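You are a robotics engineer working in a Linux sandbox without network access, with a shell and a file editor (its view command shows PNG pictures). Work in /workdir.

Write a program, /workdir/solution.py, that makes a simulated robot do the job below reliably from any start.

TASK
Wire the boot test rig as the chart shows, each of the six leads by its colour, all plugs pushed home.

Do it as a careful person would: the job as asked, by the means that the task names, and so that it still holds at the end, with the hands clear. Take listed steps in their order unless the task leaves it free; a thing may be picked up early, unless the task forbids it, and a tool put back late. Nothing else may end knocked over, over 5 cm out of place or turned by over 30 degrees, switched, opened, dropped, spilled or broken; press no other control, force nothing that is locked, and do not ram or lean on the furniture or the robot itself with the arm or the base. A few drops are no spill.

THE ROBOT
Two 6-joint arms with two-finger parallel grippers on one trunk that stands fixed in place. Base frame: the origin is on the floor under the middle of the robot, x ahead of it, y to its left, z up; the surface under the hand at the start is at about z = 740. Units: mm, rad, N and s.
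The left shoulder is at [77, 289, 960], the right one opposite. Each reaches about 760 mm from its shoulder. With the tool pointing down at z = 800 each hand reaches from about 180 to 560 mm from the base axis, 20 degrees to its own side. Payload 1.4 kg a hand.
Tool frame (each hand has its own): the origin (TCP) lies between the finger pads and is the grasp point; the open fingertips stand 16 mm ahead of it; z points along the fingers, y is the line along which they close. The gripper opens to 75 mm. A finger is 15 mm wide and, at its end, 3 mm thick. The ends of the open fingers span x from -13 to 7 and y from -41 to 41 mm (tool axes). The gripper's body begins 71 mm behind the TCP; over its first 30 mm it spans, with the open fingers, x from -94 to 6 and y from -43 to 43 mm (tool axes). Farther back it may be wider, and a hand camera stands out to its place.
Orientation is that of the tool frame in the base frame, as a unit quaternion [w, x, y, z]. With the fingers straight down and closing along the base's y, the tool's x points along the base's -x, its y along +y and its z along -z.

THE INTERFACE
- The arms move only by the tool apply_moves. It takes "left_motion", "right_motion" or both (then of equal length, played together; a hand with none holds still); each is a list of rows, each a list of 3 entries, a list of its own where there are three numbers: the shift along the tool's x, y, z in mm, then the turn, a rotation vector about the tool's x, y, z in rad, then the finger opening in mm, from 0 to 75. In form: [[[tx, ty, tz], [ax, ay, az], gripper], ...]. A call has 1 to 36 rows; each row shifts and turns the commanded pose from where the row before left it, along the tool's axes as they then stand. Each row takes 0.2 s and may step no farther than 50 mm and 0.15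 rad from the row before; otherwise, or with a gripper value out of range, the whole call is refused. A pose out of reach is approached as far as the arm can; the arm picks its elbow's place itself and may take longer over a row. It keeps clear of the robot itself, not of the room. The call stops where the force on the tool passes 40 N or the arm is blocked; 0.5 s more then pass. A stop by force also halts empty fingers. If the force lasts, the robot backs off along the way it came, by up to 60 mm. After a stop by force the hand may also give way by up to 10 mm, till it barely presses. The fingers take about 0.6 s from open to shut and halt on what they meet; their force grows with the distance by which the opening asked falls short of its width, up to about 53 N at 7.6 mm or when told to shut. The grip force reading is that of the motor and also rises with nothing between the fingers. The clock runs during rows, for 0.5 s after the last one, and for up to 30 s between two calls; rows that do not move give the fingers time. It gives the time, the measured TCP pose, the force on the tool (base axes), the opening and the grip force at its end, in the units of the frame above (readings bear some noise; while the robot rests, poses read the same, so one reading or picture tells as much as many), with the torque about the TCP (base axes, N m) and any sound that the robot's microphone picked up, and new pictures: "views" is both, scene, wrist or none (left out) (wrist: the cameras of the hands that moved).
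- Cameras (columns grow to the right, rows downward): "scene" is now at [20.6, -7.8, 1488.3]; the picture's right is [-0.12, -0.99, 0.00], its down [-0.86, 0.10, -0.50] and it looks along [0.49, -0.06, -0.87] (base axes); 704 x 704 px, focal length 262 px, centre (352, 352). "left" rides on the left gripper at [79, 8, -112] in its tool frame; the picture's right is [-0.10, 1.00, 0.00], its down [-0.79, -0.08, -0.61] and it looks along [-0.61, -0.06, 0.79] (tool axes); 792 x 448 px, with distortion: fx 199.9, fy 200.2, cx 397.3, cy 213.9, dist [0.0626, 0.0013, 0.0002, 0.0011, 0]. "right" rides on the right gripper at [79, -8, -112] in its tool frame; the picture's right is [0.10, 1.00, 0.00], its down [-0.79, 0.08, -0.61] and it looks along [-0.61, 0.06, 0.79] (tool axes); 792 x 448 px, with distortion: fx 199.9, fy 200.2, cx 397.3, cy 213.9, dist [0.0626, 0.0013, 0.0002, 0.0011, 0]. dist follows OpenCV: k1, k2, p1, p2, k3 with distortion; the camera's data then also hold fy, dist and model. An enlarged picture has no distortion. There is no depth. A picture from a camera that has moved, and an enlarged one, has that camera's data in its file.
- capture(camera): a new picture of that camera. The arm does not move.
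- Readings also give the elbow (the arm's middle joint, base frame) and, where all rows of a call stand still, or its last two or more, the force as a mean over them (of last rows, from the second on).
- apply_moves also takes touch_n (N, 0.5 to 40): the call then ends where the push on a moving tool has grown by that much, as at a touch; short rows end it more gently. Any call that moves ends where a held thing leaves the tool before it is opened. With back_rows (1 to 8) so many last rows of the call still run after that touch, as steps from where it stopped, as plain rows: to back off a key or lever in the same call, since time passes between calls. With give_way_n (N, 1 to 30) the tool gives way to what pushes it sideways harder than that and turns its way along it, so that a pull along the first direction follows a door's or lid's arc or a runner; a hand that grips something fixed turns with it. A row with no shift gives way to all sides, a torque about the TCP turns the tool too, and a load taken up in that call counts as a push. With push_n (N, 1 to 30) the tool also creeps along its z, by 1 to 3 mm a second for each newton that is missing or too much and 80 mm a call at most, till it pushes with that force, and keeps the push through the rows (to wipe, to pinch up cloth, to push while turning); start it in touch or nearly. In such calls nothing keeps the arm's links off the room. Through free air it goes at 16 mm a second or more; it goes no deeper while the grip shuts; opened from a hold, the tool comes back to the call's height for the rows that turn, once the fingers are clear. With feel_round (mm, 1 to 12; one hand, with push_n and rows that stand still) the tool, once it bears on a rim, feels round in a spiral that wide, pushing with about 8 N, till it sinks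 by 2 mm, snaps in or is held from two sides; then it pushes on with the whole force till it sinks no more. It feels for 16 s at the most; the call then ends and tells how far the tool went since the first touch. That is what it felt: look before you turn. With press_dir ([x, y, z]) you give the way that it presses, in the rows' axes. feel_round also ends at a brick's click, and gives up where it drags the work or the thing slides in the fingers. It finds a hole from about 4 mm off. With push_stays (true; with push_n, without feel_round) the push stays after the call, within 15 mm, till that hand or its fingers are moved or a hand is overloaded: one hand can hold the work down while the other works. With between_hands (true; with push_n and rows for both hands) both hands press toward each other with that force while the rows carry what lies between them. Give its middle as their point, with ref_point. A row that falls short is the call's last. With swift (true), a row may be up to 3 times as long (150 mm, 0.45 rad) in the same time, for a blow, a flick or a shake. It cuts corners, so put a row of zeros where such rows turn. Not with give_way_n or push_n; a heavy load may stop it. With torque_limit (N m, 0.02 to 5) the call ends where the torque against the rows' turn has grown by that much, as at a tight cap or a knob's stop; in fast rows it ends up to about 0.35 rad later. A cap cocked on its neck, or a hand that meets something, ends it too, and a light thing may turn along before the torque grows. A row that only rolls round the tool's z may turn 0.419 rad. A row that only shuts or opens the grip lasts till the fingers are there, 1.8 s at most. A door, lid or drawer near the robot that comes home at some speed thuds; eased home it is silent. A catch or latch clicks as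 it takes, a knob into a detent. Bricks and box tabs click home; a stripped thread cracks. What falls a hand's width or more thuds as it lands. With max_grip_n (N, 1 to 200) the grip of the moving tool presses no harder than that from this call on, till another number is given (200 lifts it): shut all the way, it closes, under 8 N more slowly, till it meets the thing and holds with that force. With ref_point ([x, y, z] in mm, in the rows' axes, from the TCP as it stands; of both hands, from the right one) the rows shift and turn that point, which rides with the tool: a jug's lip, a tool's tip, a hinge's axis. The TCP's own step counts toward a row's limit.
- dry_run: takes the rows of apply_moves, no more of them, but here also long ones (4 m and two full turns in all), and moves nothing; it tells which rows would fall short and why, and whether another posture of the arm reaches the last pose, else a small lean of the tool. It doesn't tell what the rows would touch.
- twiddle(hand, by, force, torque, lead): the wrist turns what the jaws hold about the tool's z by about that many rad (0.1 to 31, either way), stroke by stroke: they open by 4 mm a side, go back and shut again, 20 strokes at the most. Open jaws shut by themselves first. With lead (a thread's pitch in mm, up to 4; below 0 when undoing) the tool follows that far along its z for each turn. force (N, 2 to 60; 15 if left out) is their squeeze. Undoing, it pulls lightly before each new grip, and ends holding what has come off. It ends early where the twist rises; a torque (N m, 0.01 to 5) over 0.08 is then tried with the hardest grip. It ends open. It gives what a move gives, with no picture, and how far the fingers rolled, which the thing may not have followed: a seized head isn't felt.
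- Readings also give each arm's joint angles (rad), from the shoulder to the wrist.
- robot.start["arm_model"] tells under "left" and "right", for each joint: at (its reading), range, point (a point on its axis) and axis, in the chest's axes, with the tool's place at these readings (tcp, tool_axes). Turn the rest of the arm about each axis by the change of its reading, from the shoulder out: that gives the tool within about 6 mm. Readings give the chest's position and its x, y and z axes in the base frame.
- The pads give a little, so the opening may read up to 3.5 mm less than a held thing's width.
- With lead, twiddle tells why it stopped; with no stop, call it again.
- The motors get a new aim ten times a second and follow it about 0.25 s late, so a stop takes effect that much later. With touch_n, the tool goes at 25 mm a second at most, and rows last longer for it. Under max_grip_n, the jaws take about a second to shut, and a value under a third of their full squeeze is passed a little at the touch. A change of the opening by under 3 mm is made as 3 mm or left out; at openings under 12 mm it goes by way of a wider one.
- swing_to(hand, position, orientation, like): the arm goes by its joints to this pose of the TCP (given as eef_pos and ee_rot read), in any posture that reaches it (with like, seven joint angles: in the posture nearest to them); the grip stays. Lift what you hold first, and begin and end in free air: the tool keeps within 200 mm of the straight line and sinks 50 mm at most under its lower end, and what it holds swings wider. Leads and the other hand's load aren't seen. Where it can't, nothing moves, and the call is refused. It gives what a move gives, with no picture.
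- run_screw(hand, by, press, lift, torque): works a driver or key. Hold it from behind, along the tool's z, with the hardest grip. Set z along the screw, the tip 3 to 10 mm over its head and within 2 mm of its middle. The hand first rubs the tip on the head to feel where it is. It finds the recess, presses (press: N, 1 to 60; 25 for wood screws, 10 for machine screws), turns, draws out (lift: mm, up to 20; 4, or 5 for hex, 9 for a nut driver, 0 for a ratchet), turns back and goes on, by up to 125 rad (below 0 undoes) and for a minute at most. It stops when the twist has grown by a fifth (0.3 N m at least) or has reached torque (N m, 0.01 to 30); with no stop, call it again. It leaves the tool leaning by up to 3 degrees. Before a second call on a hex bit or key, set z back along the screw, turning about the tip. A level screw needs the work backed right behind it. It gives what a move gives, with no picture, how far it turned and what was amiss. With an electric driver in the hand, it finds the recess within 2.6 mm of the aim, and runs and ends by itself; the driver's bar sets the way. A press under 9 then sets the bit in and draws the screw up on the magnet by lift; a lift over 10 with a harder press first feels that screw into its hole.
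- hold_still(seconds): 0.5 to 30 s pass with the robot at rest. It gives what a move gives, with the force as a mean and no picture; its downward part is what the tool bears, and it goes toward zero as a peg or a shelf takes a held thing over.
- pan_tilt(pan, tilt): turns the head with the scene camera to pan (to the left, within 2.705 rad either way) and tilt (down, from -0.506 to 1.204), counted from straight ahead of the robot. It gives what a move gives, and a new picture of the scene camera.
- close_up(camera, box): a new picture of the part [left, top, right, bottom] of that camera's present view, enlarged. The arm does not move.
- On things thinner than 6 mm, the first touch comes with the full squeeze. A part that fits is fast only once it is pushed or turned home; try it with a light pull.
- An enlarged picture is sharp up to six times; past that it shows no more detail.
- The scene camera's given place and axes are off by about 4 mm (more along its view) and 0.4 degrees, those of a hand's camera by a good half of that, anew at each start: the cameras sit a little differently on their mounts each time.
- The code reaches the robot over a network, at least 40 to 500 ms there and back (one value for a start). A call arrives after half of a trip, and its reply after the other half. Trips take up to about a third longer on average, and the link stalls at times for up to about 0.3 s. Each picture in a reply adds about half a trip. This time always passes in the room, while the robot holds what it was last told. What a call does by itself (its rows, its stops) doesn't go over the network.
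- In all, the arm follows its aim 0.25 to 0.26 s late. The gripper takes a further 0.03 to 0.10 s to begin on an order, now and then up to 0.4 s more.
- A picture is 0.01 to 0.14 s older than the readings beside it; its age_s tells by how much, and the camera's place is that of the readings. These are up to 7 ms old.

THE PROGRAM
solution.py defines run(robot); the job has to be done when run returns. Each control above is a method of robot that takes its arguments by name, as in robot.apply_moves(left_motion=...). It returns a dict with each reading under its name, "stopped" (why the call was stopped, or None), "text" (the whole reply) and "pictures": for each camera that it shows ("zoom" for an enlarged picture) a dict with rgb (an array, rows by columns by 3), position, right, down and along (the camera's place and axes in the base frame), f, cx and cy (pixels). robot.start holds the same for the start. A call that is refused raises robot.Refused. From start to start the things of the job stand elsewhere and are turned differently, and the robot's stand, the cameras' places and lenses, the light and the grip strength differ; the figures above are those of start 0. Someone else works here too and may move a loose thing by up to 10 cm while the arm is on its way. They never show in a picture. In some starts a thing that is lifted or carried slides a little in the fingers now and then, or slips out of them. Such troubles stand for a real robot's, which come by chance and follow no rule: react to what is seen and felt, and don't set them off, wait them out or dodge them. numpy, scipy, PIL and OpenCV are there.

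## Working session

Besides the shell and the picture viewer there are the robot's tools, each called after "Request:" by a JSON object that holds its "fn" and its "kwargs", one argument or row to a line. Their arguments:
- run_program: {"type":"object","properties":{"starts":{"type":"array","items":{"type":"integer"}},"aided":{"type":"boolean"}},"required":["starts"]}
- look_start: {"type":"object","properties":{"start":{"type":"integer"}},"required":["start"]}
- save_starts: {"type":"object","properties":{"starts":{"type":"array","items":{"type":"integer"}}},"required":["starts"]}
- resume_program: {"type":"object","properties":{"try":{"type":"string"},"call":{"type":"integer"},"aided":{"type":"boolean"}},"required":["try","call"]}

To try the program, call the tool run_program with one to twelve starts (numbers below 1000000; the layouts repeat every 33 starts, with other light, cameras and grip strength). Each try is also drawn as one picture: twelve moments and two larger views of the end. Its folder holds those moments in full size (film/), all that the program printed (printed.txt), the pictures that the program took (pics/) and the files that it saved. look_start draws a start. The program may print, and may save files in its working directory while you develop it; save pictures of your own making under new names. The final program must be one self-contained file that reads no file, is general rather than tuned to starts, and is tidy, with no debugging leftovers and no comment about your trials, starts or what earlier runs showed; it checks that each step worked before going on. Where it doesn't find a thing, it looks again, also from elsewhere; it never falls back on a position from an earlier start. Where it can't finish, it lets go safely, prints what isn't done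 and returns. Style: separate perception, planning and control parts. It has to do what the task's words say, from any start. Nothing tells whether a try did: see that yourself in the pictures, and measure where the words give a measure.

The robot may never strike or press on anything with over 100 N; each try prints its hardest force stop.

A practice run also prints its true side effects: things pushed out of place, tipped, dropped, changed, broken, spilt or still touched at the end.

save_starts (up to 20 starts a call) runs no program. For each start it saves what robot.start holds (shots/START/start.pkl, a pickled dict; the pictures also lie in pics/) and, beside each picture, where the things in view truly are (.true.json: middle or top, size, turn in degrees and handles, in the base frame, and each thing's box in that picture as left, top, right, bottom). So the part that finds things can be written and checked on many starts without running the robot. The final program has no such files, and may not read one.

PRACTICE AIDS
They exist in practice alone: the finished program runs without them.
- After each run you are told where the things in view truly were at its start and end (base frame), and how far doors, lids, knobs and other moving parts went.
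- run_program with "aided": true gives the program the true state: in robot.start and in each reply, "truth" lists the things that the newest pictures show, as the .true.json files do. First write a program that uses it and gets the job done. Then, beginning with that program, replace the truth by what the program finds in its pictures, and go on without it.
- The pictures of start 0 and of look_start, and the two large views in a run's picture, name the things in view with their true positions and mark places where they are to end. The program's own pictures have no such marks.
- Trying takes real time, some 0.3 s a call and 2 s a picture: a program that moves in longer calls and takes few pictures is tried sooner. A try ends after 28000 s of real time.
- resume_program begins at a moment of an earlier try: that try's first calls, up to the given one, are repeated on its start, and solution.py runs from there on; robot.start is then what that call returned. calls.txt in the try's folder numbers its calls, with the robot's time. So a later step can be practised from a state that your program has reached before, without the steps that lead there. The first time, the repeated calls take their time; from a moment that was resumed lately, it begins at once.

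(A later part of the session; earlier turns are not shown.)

```bash
cd /workdir && cat src/d1_survey.py src/d2_fit.py
```

```text
@dataclass(eq=False)
class Plug:
    """A plug that lies on the table."""
    lead: Lead
    pose: Pose
    score: float


def tint_over_table(log, known):
    """The log colours less those of the bare table nearby."""
    bare = known
    for reach, limit in ((25.0, 0.3), (12.0, 0.15), (8.0, 0.12), (6.0, 0.0)):
        weight = bare + 1e-3 * known + 1e-9
        table = blur(log * weight[..., None], reach) / blur(weight, reach)[..., None]
        tint = (log - table) * known[..., None]
        bare = known & ~ndimage.binary_dilation(np.abs(tint).max(-1) > limit, iterations=2)
    return tint


def colour_shares(tint):
    """For each lead, how much each pixel (log of colour over the table's) is of that lead."""
    light = tint.mean(-1)
    chroma = tint - light[..., None]
    strength = np.linalg.norm(chroma, axis=-1)
    plain = np.clip((0.3 - strength) / 0.12, 0, 1)
    shares = {}
    for lead in LEADS:
        own = np.float32(lead.tint)
        size = np.linalg.norm(own - own.mean())
        if size > 0.3:
            along = chroma @ (own - own.mean()) / size
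            pure = np.clip((along / (strength + 1e-3) - 0.72) / 0.15, 0, 1)
            shares[lead] = pure * np.clip((along / size - 0.2) / 0.5, 0, 1)
        elif own.mean() > 0:
            shares[lead] = plain * np.clip((light - 0.05) / 0.12, 0, 1)
        else:
            shares[lead] = plain * np.clip((-light - 0.42) / 0.22, 0, 1)
    return shares


class Survey:
    """The table in front of the rig as seen from above, a pixel to the mm."""

    LEVEL = 6.0
    CORNER = np.array([50.0, TABLE_LEFT + 10, LEVEL])

    def __init__(self, views, taken=()):
        grid = sheet(self.CORNER, -EX, -EY, round(60 - TABLE_FRONT), round(TABLE_LEFT - TABLE_RIGHT + 20))
        x, y = grid[..., 0], grid[..., 1]
        rgb, known = np.zeros(grid.shape, np.float32), np.zeros(x.shape, bool)
        for view in views:
            colours, inside = view.sample(grid)
            rgb[inside] = colours[inside]
            known |= inside
        known &= (x > TABLE_FRONT + 2) & (y > TABLE_RIGHT + 5) & (y < TABLE_LEFT - 5)
        known &= (x < -7) | (np.abs(y) > 392 + np.maximum(x, 0) * 0.6)
        tint = tint_over_table(np.log(blur(rgb, 0.6) + 8), known)
        self.shares = colour_shares(tint)
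        self.open = np.ones(x.shape, np.float32)
        for socket in taken:
            boot = views[0].on_plane(views[0].project(socket_place(socket) - 30 * EX), 2, self.LEVEL)
            cv2.circle(self.open, np.round(self.pixels(boot)).astype(int).tolist(), 12, 0, -1)
        self.plugs = [plug for lead in LEADS for plug in self._find(lead)]
        self.shares[BLACK] *= tint.mean(-1) < -0.8

    def pixels(self, points):
        return (self.CORNER - points)[..., 1::-1]

    def share(self, lead, points):
        return lookup(self.shares[lead], self.pixels(points))

    @staticmethod
    def _template(shape):
        """Weights, round the middle of the body, that are above zero where the lead's colour should be."""
        x, y = np.mgrid[40:-41:-1, 40:-41:-1]
        y, half, side = np.abs(y), shape.BODY / 2, shape.width / 2
        body = (np.abs(x) < half) & (y < side)
        tail = (x <= -half) & (x > -half - shape.BOOT - 8) & (y < 2.5)
        around = (np.abs(x) < half + 7) & (y < side + 4) & ~body & ((y > 3.5) | (x > 0))
        ahead = (x > half + shape.pin) & (x < half + shape.pin + 10) & (y < 3.5)
        parts = ((body, 0.8), (tail, 0.2), (around, -0.8), (ahead, -0.15))
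        return sum(part * weight / part.sum() for part, weight in parts).astype(np.float32)

    def _cable_side(self, lead, pose):
        """From 1 where the cable leaves the back of the plug to -1 where it leaves the front."""
        along, bend = np.arange(0, 50, 2.0), np.linspace(-1, 1, 15)[:, None, None]
        aside = bend * along ** 2 / 70 + np.array([-3, 0, 3])[:, None]
        ends = []
        for way in (-1, 1):
            points = MIDDLE + way * (along + 24 - np.abs(aside) / 3)[..., None] * EX + aside[..., None] * EY
            ends.append(self.share(lead, pose.apply(points).reshape(-1, len(along), 3)).mean(1).max())
        return ends[0] - ends[1]

    def _find(self, lead):
        """The plugs of this lead, by the thick places of its colour."""
        shape, share = lead.shape, np.pad(self.shares[lead] * self.open, 50)
        template = self._template(shape)
        angles = np.arange(0, 360, 4.0)
        turned = [cv2.warpAffine(template, cv2.getRotationMatrix2D((40, 40), angle, 1), (81, 81)) for angle in angles]
        thick, plugs = blur(share, 4.0), []
        while thick.max() > 0.42 and len(plugs) < 10:
            row, column = np.unravel_index(np.argmax(thick), thick.shape)
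            cv2.circle(thick, (int(column), int(row)), 12, 0, -1)
            window = share[row - 50:row + 51, column - 50:column + 51]
            peaks = [peak(cv2.matchTemplate(window, weights, cv2.TM_CCORR)) for weights in turned]
            scores = np.array([score for _, score in peaks])
            first = np.argmax(scores)
            for best in (first, np.argmax(scores * (np.cos(np.radians(angles - angles[first])) < -0.9))):
                (across, down), score = peaks[best]
                middle = self.CORNER - (row + down - 60, column + across - 60, self.LEVEL - shape.height / 2)
                pose = Pose(turn(EZ * math.radians(angles[best])), middle) @ Pose(None, -MIDDLE)
                plugs.append(Plug(lead, pose, score + 0.2 * self._cable_side(lead, pose)))
        found = []
        for plug in sorted(plugs, key=lambda plug: -plug.score):
            offsets = [np.abs((other.pose.inv() @ plug.pose).apply(MIDDLE) - MIDDLE) for other in found]
            if plug.score > 0.5 and all(x > 30 or y > 11 for x, y, _ in offsets):
                found.append(plug)
        return found[:2]

    def clutter(self, pose, xs, ys, leads=LEADS):
        """How many square mm of these leads lie in a rectangle given in the frame of the pose."""
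        patch = pose.apply(sheet((xs[0], ys[0], 0), EX, EY, round(xs[1] - xs[0]), round(ys[1] - ys[0])))
        return float(sum(self.share(lead, patch).sum() for lead in leads))


class EdgeFit:
    """Fits a plug's shape to the edges in an enlarged picture.

    Moves of the plug are a shift and a turn about the middle of its body, along its own axes.
    """

    def __init__(self, view, shape):
        self.view, self.shape = view, shape
        self.log = np.log(view.rgb.astype(np.float32) + 20)

    def _moved(self, pose, move):
        rotation = turn(move[3:])
        return pose @ Pose(rotation, move[:3] + MIDDLE - rotation @ MIDDLE)

    def _pieces(self, pose, samples):
        """Short pieces of the edges in sight: their points, and their normals in the picture."""
        eye, shape = pose.inv().apply(self.view.pose.p), self.shape
        pieces = []
        for start, end in np.vstack([part.edges_from(eye) for part in shape.parts]):
            length = np.linalg.norm(end - start)
            count = round(length / 2.6)
            shares = (np.arange(count)[:, None] + np.linspace(0.15, 0.85, samples)) / max(count, 1)
            pieces += list(start + shares[..., None] * (end - start))
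        pieces = np.array(pieces)
        hidden = np.any([part.hides(pieces.reshape(-1, 3), eye) for part in (*shape.parts, shape.cord)], 0)
        pieces = pieces[~hidden.reshape(-1, samples).any(1)]
        pixels = self.view.project(pose.apply(pieces))
        return pieces, unit(pixels[:, -1] - pixels[:, 0])[:, ::-1] * (1, -1)

    def _scores(self, image, pose, moves, reach):
        """How well the edges match after each of these moves."""
        pieces, normals = self._pieces(pose, 2)
        points = (pieces - MIDDLE).reshape(-1, 3) @ turn(moves[:, 3:]).transpose(0, 2, 1)
        pixels = self.view.project(pose.apply(points + moves[:, None, :3] + MIDDLE))
        side = np.repeat(normals, 2, 0) * reach
        step = lookup(image, pixels + side) - lookup(image, pixels - side)
        step = np.linalg.norm(step[:, ::2] + step[:, 1::2], axis=-1) / 2
        return (step / (step + 0.15)).mean(1)

    def search(self, pose, spread, count=4000):
        """The best matches for moves of about this spread, by ever narrower random draws."""
        chance, spread = np.random.default_rng(1), np.array(spread, float)
        scale = self.view.focal[0] / np.linalg.norm(self.view.pose.p - pose.p)
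        moves = chance.uniform(-1, 1, (count, 6)) * spread
        jitter = np.minimum(spread / 3, np.repeat([1.2, 0.06], 3))
        for width, kept in ((0.8, 40), (0.5, 20), (0.3, 10), (0.2, 4)):
            scores = self._scores(blur(self.log, 0.7 * width * scale), pose, moves, width * scale)
            moves = moves[np.argsort(-scores)[:kept]]
            if kept > 4:
                children = np.repeat(moves, 1200 // kept, 0)
                moves = np.vstack([moves, children + chance.normal(size=children.shape) * jitter * width])
        return [self._moved(pose, move) for move in moves]

    def measure(self, image, pose, reach):
        """The pieces, their normals, how far off the nearest edge lies and how clear it is."""
        pieces, normals = self._pieces(pose, 7)
        offsets = np.arange(-reach - 1.5, reach + 1.6, 0.5)
        pixels = self.view.project(pose.apply(pieces))
        across = pixels[:, :, None] + offsets[:, None] * normals[:, None, None]
        profile = lookup(image, across.reshape(-1, len(offsets), 2)).reshape(len(pieces), 7, -1, 3).mean(1)
        step = np.linalg.norm(profile[:, 4:] - profile[:, :-4], axis=-1)
        left, centre, right = step[:, :-2], step[:, 1:-1], step[:, 2:]
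        offsets = offsets[3:-3]
        clear = centre / (centre + 0.08) * (centre >= left) * (centre > right) * (centre > 0.025)
        best = np.arange(len(pieces)), np.argmax(clear * np.exp(-(offsets / reach) ** 2), 1)
        between = (right - left)[best] / np.maximum(2 * centre - left - right, 1e-6)[best] / 4
        return pieces, normals, offsets[best[1]] + np.clip(between, -0.25, 0.25), clear[best]

    def refine(self, pose, expected, spread):
        """The pose that fits the edges best, and the share of the edges that it explains."""
        image, steps = blur(self.log, 0.8), np.repeat([0.01, 0.001], 3)
        for reach in (5, 4, 3, 2.5, 2, 2):
            pieces, normals, off, clear = self.measure(image, pose, reach)
            points = pieces[:, 3]
            here = self.view.project(pose.apply(points))
            slopes = np.array([((self.view.project(self._moved(pose, move).apply(points)) - here) * normals).sum(1)
                               for move in np.diag(steps)]).T / steps
            apart = expected.inv() @ pose
            prior = np.r_[apart.apply(MIDDLE) - MIDDLE, turn_of(apart.R)]
            move = np.zeros(6)
            for _ in range(4):
                weight = clear / (1 + ((off - slopes @ move) / (0.35 * reach)) ** 2)
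                normal = slopes.T @ (slopes * weight[:, None]) + np.diag(1 / np.square(spread))
                move = np.linalg.solve(normal, slopes.T @ (weight * off) - prior / np.square(spread))
            pose = self._moved(pose, move)
        return pose, float(np.mean((np.abs(off - slopes @ move) < 1.2) * np.minimum(2 * clear, 1)))

    def find(self, expected, reach, spread):
        """The plug's pose within `reach` of the expected one, and its match (0 to 1)."""
        fits = [self.refine(pose, expected, spread) for pose in self.search(expected, reach)]
        return max(fits, key=lambda fit: fit[1])
```

```bash
cd /workdir && cat src/e_arm.py src/f_eyes.py
```

```text
# ----------------------------------------------------------------- control

JOINTS = [0, 1, 3, 4, 5, 6]


class Chain:
    """Forward and inverse kinematics of one arm, in the base frame."""

    def __init__(self, model, chest):
        self.zero = np.array(model["at"])[JOINTS]
        self.limits = np.array(model["range"])[JOINTS]
        self.points = chest.apply(np.array(model["point"])[JOINTS])
        self.axes = unit(np.array(model["axis"])[JOINTS]) @ chest.R.T
        self.tool = chest @ Pose(nearest_rotation(np.array(model["tool_axes"]).T), model["tcp"])

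    def frames(self, q):
        """The tool's pose, and a point on each joint's axis with that axis."""
        link, points, axes = Pose(), [], []
        for point, axis, rotation in zip(self.points, self.axes, turn(self.axes * (q - self.zero)[:, None])):
            points.append(link.apply(point))
            axes.append(link.R @ axis)
            link = link @ Pose(rotation, point - rotation @ point)
        return link @ self.tool, np.array(points), np.array(axes)

    def forward(self, q):
        return self.frames(q)[0]

    def jacobian(self, q):
        pose, points, axes = self.frames(q)
        return pose, np.vstack([np.cross(axes, pose.p - points).T, axes.T])

    def inverse(self, target, q):
        """The joint angles near q that give this pose, or None."""
        for _ in range(40):
            pose, jacobian = self.jacobian(q)
            step = np.linalg.lstsq(jacobian, pose.to(target), rcond=None)[0]
            size = np.abs(step).max()
            q = q + step * min(1.0, 0.4 / max(size, 1e-9))
            if size < 1e-6:
                return q
        return None

    def margin(self, q):
        """How far the joints are from their limits and the elbow from being straight."""
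        return min((q - self.limits[:, 0]).min(), (self.limits[:, 1] - q).min(), q[2] - 0.45)



class Halted(Exception):
    """A move was stopped, or cannot be made."""


def hand_axes(yaw, tilt):
    """Fingers down, leaning forward by `tilt`, the hand facing along `yaw`."""
    return turn(EZ * yaw) @ turn(-EY * tilt) @ np.diag([-1.0, 1.0, -1.0])


class Arm:
    """One arm, steered by its joints.

    The joints are soft and stick, so each aim leads its joint by the slack of
    the way it goes. Poses are true ones, in the rig frame: the error of the
    readings comes from the hand camera.
    """

    STIFFNESS = np.array([80.0, 80.0, 80.0, 10.0, 10.0, 10.0]) * 1000
    SLACK = np.array([6.0, 23.0, 13.0, 15.0, 11.0, 11.0]) / 1000
    RUN_UP = np.array([16.0, 16.0, 22.0, 26.0, 22.0, 18.0]) / 1000
    PLAY = np.array([2.0, 0.0, 0.0, 0.0, 0.0, 0.0]) / 1000
    FLEX = np.array([0.12, 0.055, 0.02, 0.08, 0.1, 0.1])

    def __init__(self, robot, side):
        start = robot.start
        chest = Pose(nearest_rotation(np.array(start["chest axes"]).T), start["chest position"])
        self.robot, self.side = robot, side
        self.chain = Chain(start["arm_model"][side], chest)
        self.rig = Pose()
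        self.error = np.zeros(6)
        self.slack = np.array([-self.SLACK, self.SLACK])
        self.snapped = self.adrift = False
        self._read(start)
        self.aim = self.q
        self.opening = min(self.width, 75.0)

    def _read(self, reply):
        w, x, y, z = reply[self.side + "_ee_rot"]
        self.reading = Pose(Rotation.from_quat([x, y, z, w]).as_matrix(), reply[self.side + "_eef_pos"])
        joints = np.array(reply[self.side + "_joint angles"])[JOINTS]
        exact = self.chain.inverse(self.reading, joints)
        self.q = joints if exact is None else exact
        self.width = reply[self.side + "_width"]
        self.snapped |= any(line.startswith("heard") and "snap" in line for line in reply["text"].splitlines())
        self.reply = reply

    def _give(self, lead):
        """How far the links stay behind the motors when the aim leads by this much."""
        return self.PLAY * np.tanh(lead / 0.002) + self.FLEX * np.clip(lead, -2 * self.SLACK, 2 * self.SLACK)

    @property
    def joints(self):
        return self.q + self.error - self._give(self.aim - self.q)

    @property
    def pose(self):
        return self.rig.inv() @ self.chain.forward(self.joints)

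    def seen_at(self, pose):
        """Takes this as the hand's true pose."""
        joints = self.chain.inverse(self.rig @ pose, self.joints)
        if joints is not None:
            self.error += joints - self.joints

    def solve(self, pose, near=None):
        joints = self.chain.inverse(self.rig @ pose, self.joints if near is None else near)
        if joints is None or self.chain.margin(joints - self.error) < 0:
            raise Halted("out of reach")
        return joints

    def path(self, poses, step):
        """The joints along straight lines through these poses, `step` mm apart and slowing at the end."""
        path, here = [self.joints], self.pose
        for there in poses:
            move = here.to(there)
            length = max(np.linalg.norm(move[:3]), np.linalg.norm(move[3:]) * 330, 1e-3)
            left = [n * step for n in (0.5, 0.2, 0.06) if n * step < length * 0.7] if there is poses[-1] else []
            far = left.pop(0) if left else 0.0
            left = [*np.linspace(length, far, math.ceil((length - far) / step) + 1)[1:], *left] + [0.0] * (far > 0)
            for share in 1 - np.array(left) / length:
                path.append(self.solve(here.moved(share * move[:3], share * move[3:]), path[-1]))
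            here = there

    def _aim_for(self, joints, way, torque=0.0):
        lead = np.where(way > 0, self.slack[1], self.slack[0])
        lead = np.where(way == 0, self.slack.mean(0), lead) + torque / self.STIFFNESS
        return joints - self.error + self._give(lead) + lead

    def _learn(self, way, rate):
        """Takes the lead that is left over as the slack of the way each joint went."""
        for joint in np.flatnonzero(way):
            slack = self.slack[int(way[joint] > 0)]
            seen = np.clip((self.aim - self.q)[joint] * way[joint] / self.SLACK[joint], 0.2, 2.0)
            slack[joint] += rate * (seen * way[joint] * self.SLACK[joint] - slack[joint])

    def _play(self, aims, rest, picture=False):
        """Runs through these aims, a row each where the step allows, and rests."""
        rows, last, here = [], self.aim, self.chain.forward(self.aim)
        for aim in aims:
            step = here.to(self.chain.forward(aim))
            parts = math.ceil(max(np.linalg.norm(step[:3]) / 44, np.linalg.norm(step[3:]) / 0.13, 1))
            for part in np.linspace(last, aim, parts + 1)[1:]:
                there = self.chain.forward(part)
                step = here.inv() @ there
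                rows.append([step.p.tolist(), turn_of(step.R).tolist(), self.opening])
                here = there
            last = aim
        rows += [[[0, 0, 0], [0, 0, 0], self.opening]] * rest
        for first in range(0, len(rows), 36):
            views = {"views": "wrist"} if picture and first + 36 >= len(rows) else {}
            self._read(self.robot.apply_moves(**{self.side + "_motion": rows[first:first + 36]}, **views))
            if self.reply["stopped"]:
                self.aim, self.adrift = self.q, True
                raise Halted(self.reply["stopped"])
        self.aim = last

    def move(self, *poses, step=40.0, picture=False, free=True):
        """Goes along straight lines through these poses; `free` says that it ends in free air."""
        path = self.path(poses, step)
        way, turned, aims = np.sign(self.aim - self.q - self.slack.mean(0)), path[0].copy(), []
        for before, joints in zip(path, path[1:]):
            back = (joints - before) * way < -0.0003
            way, turned = np.where(back, -way, way), np.where(back, before, turned)
            aims.append(self._aim_for(joints, way))
        self._play(aims, 3, picture)
        if free:
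            self._learn(way * (np.abs(path[-1] - turned) > self.RUN_UP), 0.3)

    def _way_along(self, goal, lead_in):
        """The joints at the goal, and how far each travels over the lead-in."""
        end = self.solve(goal)
        travel = end - self.solve(goal.moved(-lead_in), end)
        return end, np.where(travel < -0.002, -1, 1) * np.maximum(np.abs(travel), self.RUN_UP)

    def ease_in(self, goal, lead_in, rate):
        """Backs off and comes up to the goal with every joint sliding, and learns from where it ends."""
        end, travel = self._way_along(goal, lead_in)
        way, start = np.sign(travel), end - travel
        aims = [self._aim_for(start, np.sign(start - self.joints))] * 2
        aims += [self._aim_for(start + share * travel, way) for share in (0.1, 0.4, 0.7, 1.0)]
        self._play(aims, 3, picture=True)
        self._learn(way, rate)

    def push(self, goal, lead_in, point, force, picture=False):
        """Holds the hand at the goal, pressing along the lead-in at this point of the tool."""
        end, travel = self._way_along(goal, lead_in)
        pose, jacobian = self.chain.jacobian(end)
        force = self.rig.R @ unit(lead_in) * force
        torque = jacobian.T @ np.r_[force, np.cross(pose.R @ point, force)]
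        aim = self._aim_for(end, np.sign(travel), torque)
        self._play(np.linspace(self.aim, aim, 4)[1:], 2, picture)

    def relax(self):
        """Stays where it is and presses on nothing."""
        self._play(np.linspace(self.aim, self._aim_for(self.joints, np.zeros(6)), 4)[1:], 1)

    def grip(self, opening):
        self.opening = float(opening)
        self._play([], 3)

    def zero_aim(self):
        """Gives the present aim anew as an absolute pose, as rows only tell steps."""
        pose = self.chain.forward(self.aim)
        x, y, z, w = Rotation.from_matrix(pose.R).as_quat()
        like = np.insert(self.aim, 2, 0.0).tolist()
        self._read(self.robot.swing_to(hand=self.side, position=pose.p.tolist(), orientation=[w, x, y, z], like=like))
        self.adrift = False


def enlarge(robot, camera, view, points):
    """A new, enlarged picture of the part of this view that holds the points."""
    pixels = view.project(points)
    low, high = pixels.min(0), pixels.max(0)
    size = np.clip(high - low, [view.size[0] / 6, 40], view.size)
    low = np.clip((low + high - size) / 2, 0, view.size - size)
    box = [int(n) for n in (*low, *(low + size))]
    picture = robot.close_up(camera=camera, box=box)["pictures"]["zoom"]
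    return View(picture, view.pose @ view.reading.inv())


class Head:
    """The head camera, which stays still once it has found the rig."""

    def __init__(self, robot):
        self.robot = robot
        self.view = self.rig = self.rig_map = None

    def find_rig(self):
        """Looks for the rig, from several angles if need be; False if it isn't seen."""
        for pan, tilt in ((0.0, 1.05), (0.3, 0.95), (-0.3, 0.95), (0.0, 0.8)):
            self.robot.pan_tilt(pan=pan, tilt=tilt)
            self.view = View(self.robot.capture(camera="scene")["pictures"]["scene"])
            rough = find_rig(self.view)
            if rough is None:
                continue
            self.view.pose = rough.inv() @ self.view.reading
            views = [self.zoom(corners((-15, BOX_DEPTH), (y - 115, y + 115), (0, BOX_HEIGHT)))
                     for y in (-290, -97, 97, 290)]
            found = fit_rig(views, rough)
            if found is not None:
                self.view.pose = views[0].pose
                self.rig = Pose(turn(EZ * found.yaw), (*found.p[:2], TABLE_Z))
                self.rig_map = RigMap(views)
                return True
        return False

    def zoom(self, points):
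        return enlarge(self.robot, "scene", self.view, points)

    def table_views(self):
        return [self.zoom(corners((TABLE_FRONT, 50), ys, (0,)))
                for ys in ((TABLE_RIGHT, 15), (-15, TABLE_LEFT))]


class Wrist:
    """The camera on a hand. Each look at the rig tells the arm where it truly is."""

    def __init__(self, arm):
        self.arm = arm
        self.mount = arm.reading.inv() @ View(arm.robot.start["pictures"][arm.side]).reading
        self.rig_map = self.located_at = None

    def _own_shadow(self, view):
        """The part of the picture that the gripper hides."""
        half = self.arm.width / 2
        outline = [(0, half + 5, 20), (10, half + 24, -45), (18, 48, -62), (45, 40, -105)]
        outline += [(x, -y, z) for x, y, z in outline[::-1]]
        mask = np.zeros(view.rgb.shape[:2], np.uint8)
        cv2.fillPoly(mask, [view.project(outline, self.mount).astype(np.int32)], 1)
        return mask > 0

    def look(self):
        """The present view, and whether the rig shows in it."""
        arm = self.arm
        pictures = arm.reply.get("pictures") or {}
        if arm.side not in pictures:
            pictures = arm.robot.capture(camera=arm.side)["pictures"]
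        view = View(pictures[arm.side])
        view.pose = arm.pose @ self.mount
        near = self.located_at is not None and np.linalg.norm(self.located_at - view.pose.p) < 60
        hidden = self._own_shadow(view)
        located = (near and self.rig_map.locate(view, hidden, sure=True)) or self.rig_map.locate(view, hidden)
        if located:
            arm.seen_at(view.pose @ self.mount.inv())
            self.located_at = view.pose.p
        return view, located

    def zoom(self, view, points):
        return enlarge(self.arm.robot, self.arm.side, view, points)
```

```bash
cd /workdir && cat src/g_hand.py
```

```text
class Failed(Exception):
    """A step did not work out."""


def level(pose):
    """The plug at the same place and heading, neither pitched nor rolled."""
    return Pose(turn(EZ * pose.yaw), pose.apply(MIDDLE)) @ Pose(None, -MIDDLE)


def grasp_of(shape, tilt, backwards=False):
    """The hand's pose in the frame of the plug, with the fingers' ends level with its underside."""
    axes = hand_axes(0.0, tilt)
    lowest = min((axes @ (x, 0.0, 16.0))[2] for x in (4.0, -10.0))
    ahead = Pose(axes, (-3 - 10 * math.sin(tilt), 0.0, -shape.height / 2 - lowest))
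    return Pose(turn(EZ * math.pi * backwards), MIDDLE) @ ahead


class Hand:
    """What one arm does with a plug, each step checked with its camera."""

    MATCH = 0.6
    CARRY = 30.0
    LEAD_IN = 11 * EX

    def __init__(self, robot, side):
        self.arm = Arm(robot, side)
        self.wrist = Wrist(self.arm)
        self.shape = self.held = None
        self.centre = 0.0

    def park(self):
        arm, here = self.arm, self.arm.pose
        place = (360.0, 300.0 if arm.side == "left" else -300.0, 1080.0)
        arm.move(here.moved(max(140 - here.p[2], 0) * EZ), arm.rig.inv() @ Pose(hand_axes(0.0, 0.35), place))
        if arm.adrift:
            arm.zero_aim()

    def _fit(self, view, expected, reach, spread):
        zoom = self.wrist.zoom(view, expected.apply(corners((-45, self.shape.pin + 5), (-14, 14), (-10, 10))))
        return EdgeFit(zoom, self.shape).find(expected, reach, spread)

    def _see_held(self):
        """Finds the plug between the fingers."""
        view, _ = self.wrist.look()
        expected = self.arm.pose @ self.held
        for reach in ((6, 3, 3, 0.5, 0.15, 0.02), (14, 3, 8, 0.5, 0.6, 0.03)):
            pose, match = self._fit(view, expected, reach, (10, 3, 6, 1, 0.4, 0.03))
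            if match > self.MATCH:
                self.held = self.arm.pose.inv() @ pose
                return
        raise Failed("the plug doesn't show between the fingers")

    def _hover(self, goal):
        """Brings the open hand over the pose of a grasp and looks."""
        arm, wrist = self.arm, self.wrist
        arm.opening = self.shape.width + 15
        high = goal.moved(max(130 - goal.p[2], 40) * EZ)
        if wrist.located_at is None or np.linalg.norm((wrist.located_at - (high @ wrist.mount).p)[:2]) > 160:
            arm.move(high, picture=True)
            wrist.look()
        arm.move(high, goal.moved(32 * EZ), picture=True)
        return wrist.look()[0]

    def _take(self, pose, grasp):
        """Comes down round the plug and shuts the fingers."""
        arm = self.arm
        goal = (level(pose) @ grasp).moved(-1.5 * EZ) @ Pose(None, self.centre * EY)
        for _ in range(3):
            arm.move(goal.moved(14 * EZ), goal, step=15, free=False)
            off = (goal.inv() @ arm.pose).p
            if np.linalg.norm(off) < 3.5:
                break
        arm.grip(0)
        self.held = arm.pose.inv() @ level(pose)
        self.held.p[1] = -self.centre
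        if not 0.75 * self.shape.width - 1 < arm.width < self.shape.width + 0.5:
            raise Failed("the fingers don't hold the plug alone")

    def pick(self, plug, grasp):
        arm, self.shape = self.arm, plug.lead.shape
        view = self._hover(plug.pose @ grasp)
        pose, match = self._fit(view, plug.pose, (8, 8, 2, 0.5, 0.05, 0.25), (20, 20, 2, 1, 0.1, 1))
        if match < self.MATCH:
            raise Failed("the plug isn't where it was")
        self._take(pose, grasp)
        arm.move(arm.pose.moved(25 * EZ), step=15, picture=True)
        self._see_held()
        self.centre = -self.held.apply(MIDDLE)[1]

    def put_down(self, pose):
        arm = self.arm
        goal, here = pose @ self.held.inv(), arm.pose
        height = max(here.p[2], goal.p[2] + 45)
        arm.move(here.moved((height - here.p[2]) * EZ), goal.moved((height - goal.p[2]) * EZ), goal.moved(25 * EZ),
                 step=25, picture=True)
        self.wrist.look()
        arm.move(goal, step=15, free=False)
        self.let_go()

    def let_go(self):
        self.arm.grip(self.shape.width + 14)
        self.held = None

    def _at(self, socket, depth):
        """The hand's pose that has the pin's tip this deep in the socket."""
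        across = self.held.R[1]
        roll = 0.0 if self.shape is USB else math.atan2(across[2], across[1])
        return Pose(turn(-EX * roll), socket + (depth - self.shape.pin) * EX) @ self.held.inv()

    def _tip(self):
        return (self.arm.pose @ self.held).apply(EX * self.shape.pin)

    def _push(self, socket, force, picture=False):
        goal = self._at(socket, min(self._tip()[0] + 4, self.shape.pin))
        try:
            self.arm.push(goal, self.LEAD_IN, self.held.apply(EX * self.shape.pin), force, picture)
        except Halted:
            if self.arm.width < 4:
                raise

    def _enter(self, socket):
        """Starts the pin in the socket."""
        arm = self.arm
        for attempt in range(10):
            arm.ease_in(self._at(socket, -1.5), self.LEAD_IN, max(0.9 / (1 + attempt), 0.3))
            _, located = self.wrist.look()
            off = self._tip() - socket
            if not located or np.linalg.norm(off[1:]) > 1.3 + 0.1 * attempt or off[0] < -5:
                continue
            self._push(socket, 2)
            self._push(socket, 5, picture=True)
            self._see_held()
            if self._tip()[0] > 2.2:
                return
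            self._withdraw(socket)
        raise Failed("the pin doesn't find the socket")

    def _withdraw(self, socket):
        self.arm.relax()
        self.arm.move(self._at(socket, -15.0), step=8, free=False)

    def _press_home(self, socket):
        """Pushes harder till the plug snaps in, and then once more."""
        for force in (10, 15, 20, 26, 32):
            last = self.arm.snapped
            self._push(socket, force)
            if last or (self.arm.snapped and force > 15):
                break
        self.arm.relax()
        self.let_go()
        self.arm.move(self.arm.pose.moved((-8, 0, 30)), step=15, picture=True)

    def plug_in(self, socket):
        """Carries the held plug to the socket, pushes it in and lets go."""
        arm = self.arm
        front, here = self._at(socket, -20.0), arm.pose
        above = front.moved(self.CARRY * EZ)
        arm.move(here.moved((above.p[2] - here.p[2]) * EZ), above, front, step=25, picture=True)
        self._see_held()
        arm.snapped = False
        self._enter(socket)
        self._press_home(socket)

    def see_seated(self, shape, socket):
        """The plug in this socket as the camera shows it from here, or None."""
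        self.shape = shape
        view, _ = self.wrist.look()
        expected = Pose(None, socket - 3 * EX)
        pose, match = self._fit(view, expected, (7, 1, 1.5, 0.5, 0.06, 0.03), (8, 0.4, 0.6, 1, 0.05, 0.03))
        return pose if match > self.MATCH else None

    def visit(self, shape, socket, grasp):
        self.shape = shape
        self._hover(Pose(None, socket) @ grasp)

    def press_again(self, pose, socket, grasp):
        """Takes a plug that sticks out of its socket and pushes it home."""
        self._take(pose, grasp)
        self._see_held()
        self.arm.snapped = False
        self._push(socket, 5)
        self._press_home(socket)

    def give_up(self):
        """Sets down what the fingers hold, clear of the rig, and opens them."""
        arm = self.arm
        if self.held is not None and arm.width > 3:
            arm.relax()
            plug = arm.pose @ self.held
            back = max(plug.p[0] + 60, 0) if plug.p[2] > 20 else 0
            down = plug.p[2] - self.shape.height / 2 - 1
            arm.move(arm.pose.moved(-back * EX), arm.pose.moved(-back * EX - down * EZ), step=12, free=False)
        if self.shape is not None:
            self.let_go()
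```

```bash
cd /workdir && cat src/h_plan.py exp/dev.py
```

```text
# ---------------------------------------------------------------- planning

# low and high corner of the rig, the board on it, the chart, the wall and the cabinet
FURNITURE = [
    ((0, -380, 0), (BOX_DEPTH, 380, BOX_HEIGHT)),
    ((35, -200, 0), (BOX_DEPTH, -40, 62)),
    ((165, -400, 0), (400, 400, 500)),
    ((-600, 485, -100), (400, 700, 700)),
    ((-145, -900, -100), (400, -490, 205)),
]

# balls round the hand and its camera: tool x, y, z and radius
HAND_BALLS = np.array([(x, side * y, z, radius) for side in (-1, 1) for x, y, z, radius in (
    (-3, 16, 8, 7), (-4, 19, -12, 11), (-8, 24, -40, 17), (-10, 28, -82, 18), (-45, 28, -86, 18), (-80, 28, -86, 18),
    (79, 8, -112, 30), (40, 0, -115, 32), (0, 0, -140, 42), (40, 0, -170, 42), (20, 0, -240, 50))], float)


@dataclass(eq=False)
class Step:
    """A plug is taken, and goes into a socket or to a better place on the table."""
    cost: float
    plug: Plug
    hand: Hand
    grasp: Pose
    socket: str = None
    place: Pose = None


class Planner:
    """Chooses the next step from what lies on the table."""

    def __init__(self, hands, survey, taken, setbacks):
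        self.hands, self.survey, self.taken, self.setbacks = hands, survey, taken, setbacks
        plugs = [(socket_place(name) + (-55, -8, -12), socket_place(name) + (0, 8, 8)) for name in taken]
        self.low, self.high = np.array(FURNITURE + plugs, float).transpose(1, 0, 2)

    def clearance(self, pose):
        balls = pose.apply(HAND_BALLS[:, :3])[:, None]
        gaps = np.linalg.norm(np.maximum(np.maximum(self.low - balls, balls - self.high), 0), axis=-1)
        return (gaps.min(1) - HAND_BALLS[:, 3]).min()

    def reaches(self, hand, poses):
        """Whether the parked hand gets through these poses with some room in its joints."""
        arm = hand.arm
        try:
            path = arm.path(poses, 70.0)
        except Halted:
            return False
        return min(arm.chain.margin(joints - arm.error) for joints in path) > 0.14

    def feasible(self, step):
        start = step.plug.pose @ step.grasp
        end = (step.place or Pose(None, socket_place(step.socket))) @ step.grasp
        lifted = [start.moved(height * EZ) for height in (115, 0, 55)]
        return (self.clearance(start) > 3 and (step.socket is not None or self.clearance(end) > 3)
                and self.reaches(step.hand, [*lifted, end.moved((-25, 0, 30)), end, end.moved(90 * EZ)]))

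    def hindrance(self, plug):
        """How badly other things lie where the fingers go down, or over the plug."""
        survey, side = self.survey, plug.lead.shape.width / 2
        others = [lead for lead in LEADS if lead is not plug.lead]
        beside = sum(survey.clutter(plug.pose, (-25, -3), ys, others) for ys in ((side, side + 9), (-side - 9, -side)))
        own = sum(survey.clutter(plug.pose, (-25, -3), ys, [plug.lead])
                  for ys in ((side + 6, side + 10), (-side - 10, -side - 6)))
        over = survey.clutter(plug.pose, (-30, plug.lead.shape.pin), (-3, 3), others)
        return min(max(beside + own - 8, 0) / 25, 3) + min(max(over - 6, 0) / 10, 2)

    def covers(self, lead):
        """How many other plugs this lead will lie near once it is wired."""
        ends = np.array([SOCKETS[name] for name in lead.sockets])
        half, angle = np.ptp(ends) / 2, np.linspace(0, math.pi, 40)
        loop = np.c_[-38 - (134 - 0.45 * half) * np.sin(angle) ** 0.7, ends.mean() + half * np.cos(angle)]
        return sum(np.linalg.norm(loop - plug.pose.apply(MIDDLE)[:2], axis=1).min() < 28
                   for plug in self.survey.plugs if plug.lead is not lead)

    def sockets_for(self, plug):
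        """The free sockets of its lead, each with the cost of crossing the other plug's way."""
        free = [name for name in plug.lead.sockets if name not in self.taken]
        mates = [other for other in self.survey.plugs if other.lead is plug.lead and other is not plug]
        if len(free) < 2 or not mates:
            return [(name, 0.0) for name in free]
        left = plug.pose.p[1] > mates[0].pose.p[1]
        return [(free[0], 0.0 if left else 3.0), (free[1], 3.0 if left else 0.0)]

    def places_for(self, plug, socket):
        """Spots in front of the socket to set the plug down on, each with its cost."""
        shape, others = plug.lead.shape, [lead for lead in LEADS if lead is not plug.lead]
        goal = socket_place(socket)
        places = []
        for x in (-70, -100, -130):
            for share in (1.0, 0.8, 0.6, 0.3):
                y = np.clip(plug.pose.p[1] + share * (goal[1] - plug.pose.p[1]), -390, 380)
                for rest in (0.0, 0.3, 0.6):
                    place = Pose(turn(EZ * rest * plug.pose.yaw), (x, y, shape.height / 2))
                    clutter = self.survey.clutter(place, (-30, 10), (-20, 20), others)
                    places.append((min(clutter / 80, 2) + 2 * abs(place.yaw) + 0.8 * (1 - share) - 0.004 * x, place))
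        return sorted(places, key=lambda place: place[0])

    def steps_for(self, plug):
        shape, lead = plug.lead.shape, plug.lead
        begun = any(name in self.taken for name in lead.sockets)
        cost = (self.hindrance(plug) + 0.6 * self.covers(lead) - 1.5 * begun + 2 * max(0.8 - plug.score, 0)
                + 0.7 * self.setbacks[lead])
        for socket, crossing in self.sockets_for(plug):
            goal = socket_place(socket)
            way = cost + crossing + 0.008 * np.linalg.norm(goal - plug.pose.p)
            places = None if crossing else self.places_for(plug, socket)
            for hand in self.hands:
                across = (hand.arm.rig.apply((goal + plug.pose.p) / 2)[1]) * (1 if hand.arm.side == "right" else -1)
                base = way + 0.004 * max(across + 60, 0)
                for tilt, extra in ((0.52, 0.0), (0.3, 0.5)):
                    yield Step(base + extra, plug, hand, grasp_of(shape, tilt), socket=socket)
                for tilt, extra in ((0.4, 0.0), (0.0, 0.2)):
                    for backwards in (False, True):
                        for spot, place in places or ():
                            yield Step(base + 4 + extra + spot, plug, hand, grasp_of(shape, tilt, backwards), place=place)

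    def next_step(self):
        plugs = []
        for lead in LEADS:
            free = sum(name not in self.taken for name in lead.sockets)
            plugs += [plug for plug in self.survey.plugs if plug.lead is lead][:free]
        steps = sorted((step for plug in plugs for step in self.steps_for(plug)), key=lambda step: step.cost)
        return next((step for step in steps if self.feasible(step)), None)

    def hand_for(self, shape, socket):
        """The hand, and its grasp, that best reaches a plug in this socket."""
        grasp, goal = grasp_of(shape, 0.52), Pose(None, socket_place(socket))
        on_left = self.hands[0].arm.rig.apply(goal.p)[1] > 0
        return next(hand for hand in self.hands if (hand.arm.side == "left") == on_left), grasp


class Job:
    """Wires the rig plug by plug, looking at the table anew before each step."""

    GAP = 1.6

    def __init__(self, robot):
        self.robot = robot
        self.head = Head(robot)
        self.hands = [Hand(robot, side) for side in ("left", "right")]
        self.taken, self.home = set(), set()
        self.setbacks = dict.fromkeys(LEADS, 0)

    def begin(self):
        for hand in self.hands:
            hand.park()
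        if not self.head.find_rig():
            return False
        for hand in self.hands:
            hand.arm.rig, hand.wrist.rig_map = self.head.rig, self.head.rig_map
        return True

    def check(self, hand, lead, socket, grasp):
        """Looks at the socket from above it, and pushes its plug again if that isn't home."""
        place = socket_place(socket)
        for tries_left in (2, 1, 0):
            pose = hand.see_seated(lead.shape, place)
            if pose is None:
                self.taken.discard(socket)
                raise Failed("no plug shows in " + socket)
            if pose.p[0] > -self.GAP:
                self.home.add(socket)
                return
            if tries_left:
                hand.press_again(pose, place, grasp)

    def carry_out(self, step):
        hand = step.hand
        hand.pick(step.plug, step.grasp)
        if step.socket is None:
            hand.put_down(step.place)
            return
        hand.plug_in(socket_place(step.socket))
        self.taken.add(step.socket)
        self.check(hand, step.plug.lead, step.socket, step.grasp)

    def wire(self):
        idle = 0
        for _ in range(60):
            if len(self.taken) == len(SOCKETS) or idle > 2:
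                break
            survey = Survey(self.head.table_views(), self.taken)
            step = Planner(self.hands, survey, self.taken, self.setbacks).next_step()
            idle = idle + 1 if step is None else 0
            if step is None:
                continue
            try:
                self.carry_out(step)
            except (Failed, Halted) as trouble:
                print(f"{step.plug.lead.name} lead: {trouble}")
                self.setbacks[step.plug.lead] += 1
                step.hand.give_up()
            step.hand.park()


def run(robot):
    job = Job(robot)
    if job.begin():
        job.wire()
    missing = [name for name in SOCKETS if name not in job.home]
    print("Not plugged home: " + ", ".join(missing) if missing else "All twelve plugs are home.")

import pickle, functools
np.set_printoptions(precision=2,suppress=True,linewidth=200)
LOG=[]; OUT=open('trace.txt','w')
def say(*a): print(*a,file=OUT,flush=True)
def pp(P): return (P.R,P.p)
def keep(tag,**kw): LOG.append(dict(kw,tag=tag))
def keepview(tag,v,**kw):
    d=dict(vars(v),pose=pp(v.pose),reading=pp(v.reading)); d['rgb']=cv2.imencode('.jpg',v.rgb,[cv2.IMWRITE_JPEG_QUALITY,97,cv2.IMWRITE_JPEG_SAMPLING_FACTOR,cv2.IMWRITE_JPEG_SAMPLING_FACTOR_444])[1]
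    keep(tag,view=d,**kw)
def dump(): pickle.dump(LOG,open('log.pkl','wb'))
def hook(cls,name):
    def deco(f):
        old=getattr(cls,name); setattr(cls,name,lambda self,*a,**k:f(old,self,*a,**k))
    return deco
SH={BANANA:'banana',BARREL:'barrel',JACK:'jack',USB:'usb'}
@hook(Wrist,'look')
def _(old,w,*A,**K):
    a=w.arm; before=a.pose; v,ok=old(w,*A,**K); d=before.to(a.pose)
    say(f'    look#{len(LOG)} t={a.reply["time_s"]} ok={ok} p={a.pose.p} corr={d[:3]} {np.degrees(d[3:])} w={a.width}')
    keepview('look',v,ok=ok,side=a.side,tool=pp(a.pose),width=a.width,mount=pp(w.mount),q=a.q,aim=a.aim,joints=a.joints,slack=a.slack.copy()); return v,ok
@hook(EdgeFit,'find')
def _(old,e,expected,*A,**K):
    r=old(e,expected,*A,**K); d=expected.inv()@r[0]
    say(f'    fit#{len(LOG)} {SH[e.shape]} m={r[1]:.2f} p={r[0].p} d={d.p} {np.degrees(turn_of(d.R))}')
    keepview('fit',e.view,shape=SH[e.shape],expected=pp(expected),found=pp(r[0]),match=r[1],args=A); return r
@hook(Head,'find_rig')
def _(old,h):
    r=old(h)
    if r: keepview('scene',h.view,rig=pp(h.rig),faces=h.rig_map.faces)
    return r
@hook(Survey,'__init__')
def _(old,s,views,*A,**K):
    n=len(LOG)
    for v in views: keepview('table',v)
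    old(s,views,*A,**K); say(f'survey#{n}',' '.join(f'{p.lead.name[:3]}({p.pose.p[0]:.0f},{p.pose.p[1]:.0f},{math.degrees(p.pose.yaw):.0f};{p.score:.2f})' for p in s.plugs))
@hook(Arm,'push')
def _(old,a,goal,lead_in,point,force,*A,**K):
    try: old(a,goal,lead_in,point,force,*A,**K)
    finally:
        d=goal.to(a.pose); say(f'    push {force} tip={a.pose.apply(point)} rot={np.degrees(d[3:])} f={a.reply[a.side+"_wrist_force"]}')
@hook(Arm,'_read')
def _(old,a,r):
    old(a,r); h=[l for l in r['text'].splitlines() if l.startswith('heard')]
    if h or r['stopped']: say('    !!',r['time_s'],h,r['stopped'])
@hook(Arm,'ease_in')
def _(old,a,goal,*A,**K):
    r=old(a,goal,*A,**K); keep('ease',goal=pp(goal),side=a.side); a.goal=goal; return r
@hook(Hand,'_enter')
def _(old,h,socket,*A,**K):
    look=h.wrist.look
    def spy(*A,**K):
        r=look(*A,**K); say('      tip err',h._tip()-socket,np.degrees(h.arm.goal.to(h.arm.pose)[3:])); return r
    h.wrist.look=spy
    try: return old(h,socket,*A,**K)
    finally: del h.wrist.look
@hook(Job,'carry_out')
def _(old,j,s):
    say(f'== {s.plug.lead.name} at {s.plug.pose.p[:2]} yaw {math.degrees(s.plug.pose.yaw):.0f} {s.hand.arm.side} cost {s.cost:.2f} tilt {math.degrees(math.acos(-s.grasp.R[2,2])):.0f} back {s.grasp.R[0,0]>0} ->',s.socket or (s.place.p,round(math.degrees(s.place.yaw))))
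    try: old(j,s)
    except Exception as e: say('  FAILED',repr(e)); raise
_run=run
def run(robot):
    try: _run(robot)
    finally: dump()
```

```bash
cd /workdir && ls runs runs/017* | head -80 && cat tools/base.py tools/t27.py tools/t26.py
```

```text
runs:
002_start1
004_start0
005_start0
006_start13
006_start19
006_start25
006_start4
006_start40
007_start0
008_start0
009_start0
010_start0
011_start0
012_start0
013_start0
014_start0
014_start10
014_start14
014_start15
014_start18
014_start21
014_start22
014_start25
014_start28
014_start29
014_start30
014_start6
015_start0
016_start0
017_start0
017_start21
017_start29
017_start6

runs/017_start0:
calls.txt
film
film.png
log.pkl
pics
printed.txt
solution.py
trace.txt

runs/017_start21:
calls.txt
film
film.png
log.pkl
pics
printed.txt
solution.py
trace.txt

runs/017_start29:
calls.txt
film
film.png
log.pkl
pics
printed.txt
solution.py
trace.txt

runs/017_start6:
calls.txt
film
film.png
log.pkl
pics
printed.txt
solution.py
trace.txt
import pickle,sys,time,json,glob,os
exec(''.join(open(f).read() for f in sorted(glob.glob('/workdir/src/*.py'))))
np.set_printoptions(precision=2,suppress=True,linewidth=200)
def load(p):
    c=json.load(open(p+'.json')); c['rgb']=cv2.imread(p+'.png')[...,::-1].copy(); return c
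def save(im,name='m',gain=1): cv2.imwrite(f'/workdir/view/{name}.png',np.clip(np.asarray(im,float)[...,::-1]*gain,0,255).astype(np.uint8))
def tile(ims,cols):
    H=max(i.shape[0] for i in ims);W=max(i.shape[1] for i in ims); M=np.zeros(((len(ims)+cols-1)//cols*H,cols*W,3),np.float32)
    for k,im in enumerate(ims): M[k//cols*H:k//cols*H+im.shape[0],k%cols*W:k%cols*W+im.shape[1]]=im
    return M
def mkview(d):
    v=View.__new__(View); v.__dict__.update(d['view']); v.rgb=v.rgb if v.rgb.ndim==3 else cv2.imdecode(v.rgb,1); v.pose=Pose(*v.pose); v.reading=Pose(*v.reading); return v
def log(run): return pickle.load(open(f'/workdir/runs/{run}/log.pkl','rb'))
def truth(s):
    seen={}
    for c in('scene','left','right'):
        for t in json.load(open(f'/workdir/shots/{s}/pics/000_{c}.true.json'))['things']:
            if 'plug' in t['name']: seen[tuple(t['centre'])]=t
    return list(seen.values())
S12=[0, 6, 10, 14, 15, 18, 21, 22, 25, 28, 29, 30]
def drawfit(v,sh,pose,k=2,half=130,gain=1.3):
    E=EdgeFit(v,sh); pieces,n=E._pieces(pose,2); px=v.project(pose.apply(pieces)); c=v.project(pose.apply(MIDDLE))
    M=np.float32([[k,0,k*(half-c[0])],[0,k,k*(half*1.3-c[1])]])
    im=np.clip(cv2.warpAffine(v.rgb,M,(2*half*k,int(2.6*half*k)),flags=cv2.INTER_CUBIC)*gain,0,255).astype(np.uint8)
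    for a,b in px@M[:,:2].T+M[:,2]: cv2.line(im,tuple((a*16).astype(int).tolist()),tuple((b*16).astype(int).tolist()),(255,0,255),1,cv2.LINE_AA,4)
    return im
LD={l.name:l for l in LEADS}
exec(open('tools/base.py').read())
class Rb: pass
def mkhands(s,F):
    rb=Rb(); rb.start=pickle.load(open(f'shots/{s%33}/start.pkl','rb')); hands=[Hand(rb,x) for x in('left','right')]
    for h in hands:
        a=h.arm; a.q=a.aim=a.path([Pose(hand_axes(0.0, 0.35),(360.0, 300.0 if a.side == "left" else -300.0, 1080.0))],50)[-1]; a.rig=F
    return hands
if __name__=='__main__':
  for s in S12:
    L=log(f'014_start{s}'); F=Pose(*L[0]['rig']); S=Survey([mkview(d) for d in L if d['tag']=='table']); hands=mkhands(s,F)
    P=Planner(hands,S,set(),dict.fromkeys(LEADS,0)); t=time.time(); st=P.next_step(); t=time.time()-t
    out=[]
    for p in S.plugs:
        b=next((x for x in sorted(P.steps_for(p),key=lambda x:x.cost) if P.feasible(x)),None)
        out.append(f'{p.lead.name[:3]}:{P.hindrance(p):.1f}'+('-' if b is None else b.hand.arm.side[0]+('' if b.socket else 'P')+('' if b.grasp.R[2,2]>-0.9 else 'v')))
    print(s,f'{t:.1f}',st.socket,' '.join(out))
exec(open('tools/t16.py').read().split("if __name__")[0])
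def topview(vs):
    grid=sheet(Survey.CORNER,-EX,-EY,round(60-TABLE_FRONT),round(TABLE_LEFT-TABLE_RIGHT+20)); rgb=np.zeros(grid.shape,np.float32)
    for v in vs:
        c,i=v.sample(grid); rgb[i]=c[i]
    return rgb
if __name__=='__main__':
  ims=[]
  for a in sys.argv[1:]:
    r,n=a.split(':'); L=log(r); n=int(n); vs=[mkview(d) for d in L[n:n+2]]; S=Survey(vs); ims+=[topview(vs)*1.3,drawsurvey(S)]
  save(tile(ims,2))
```

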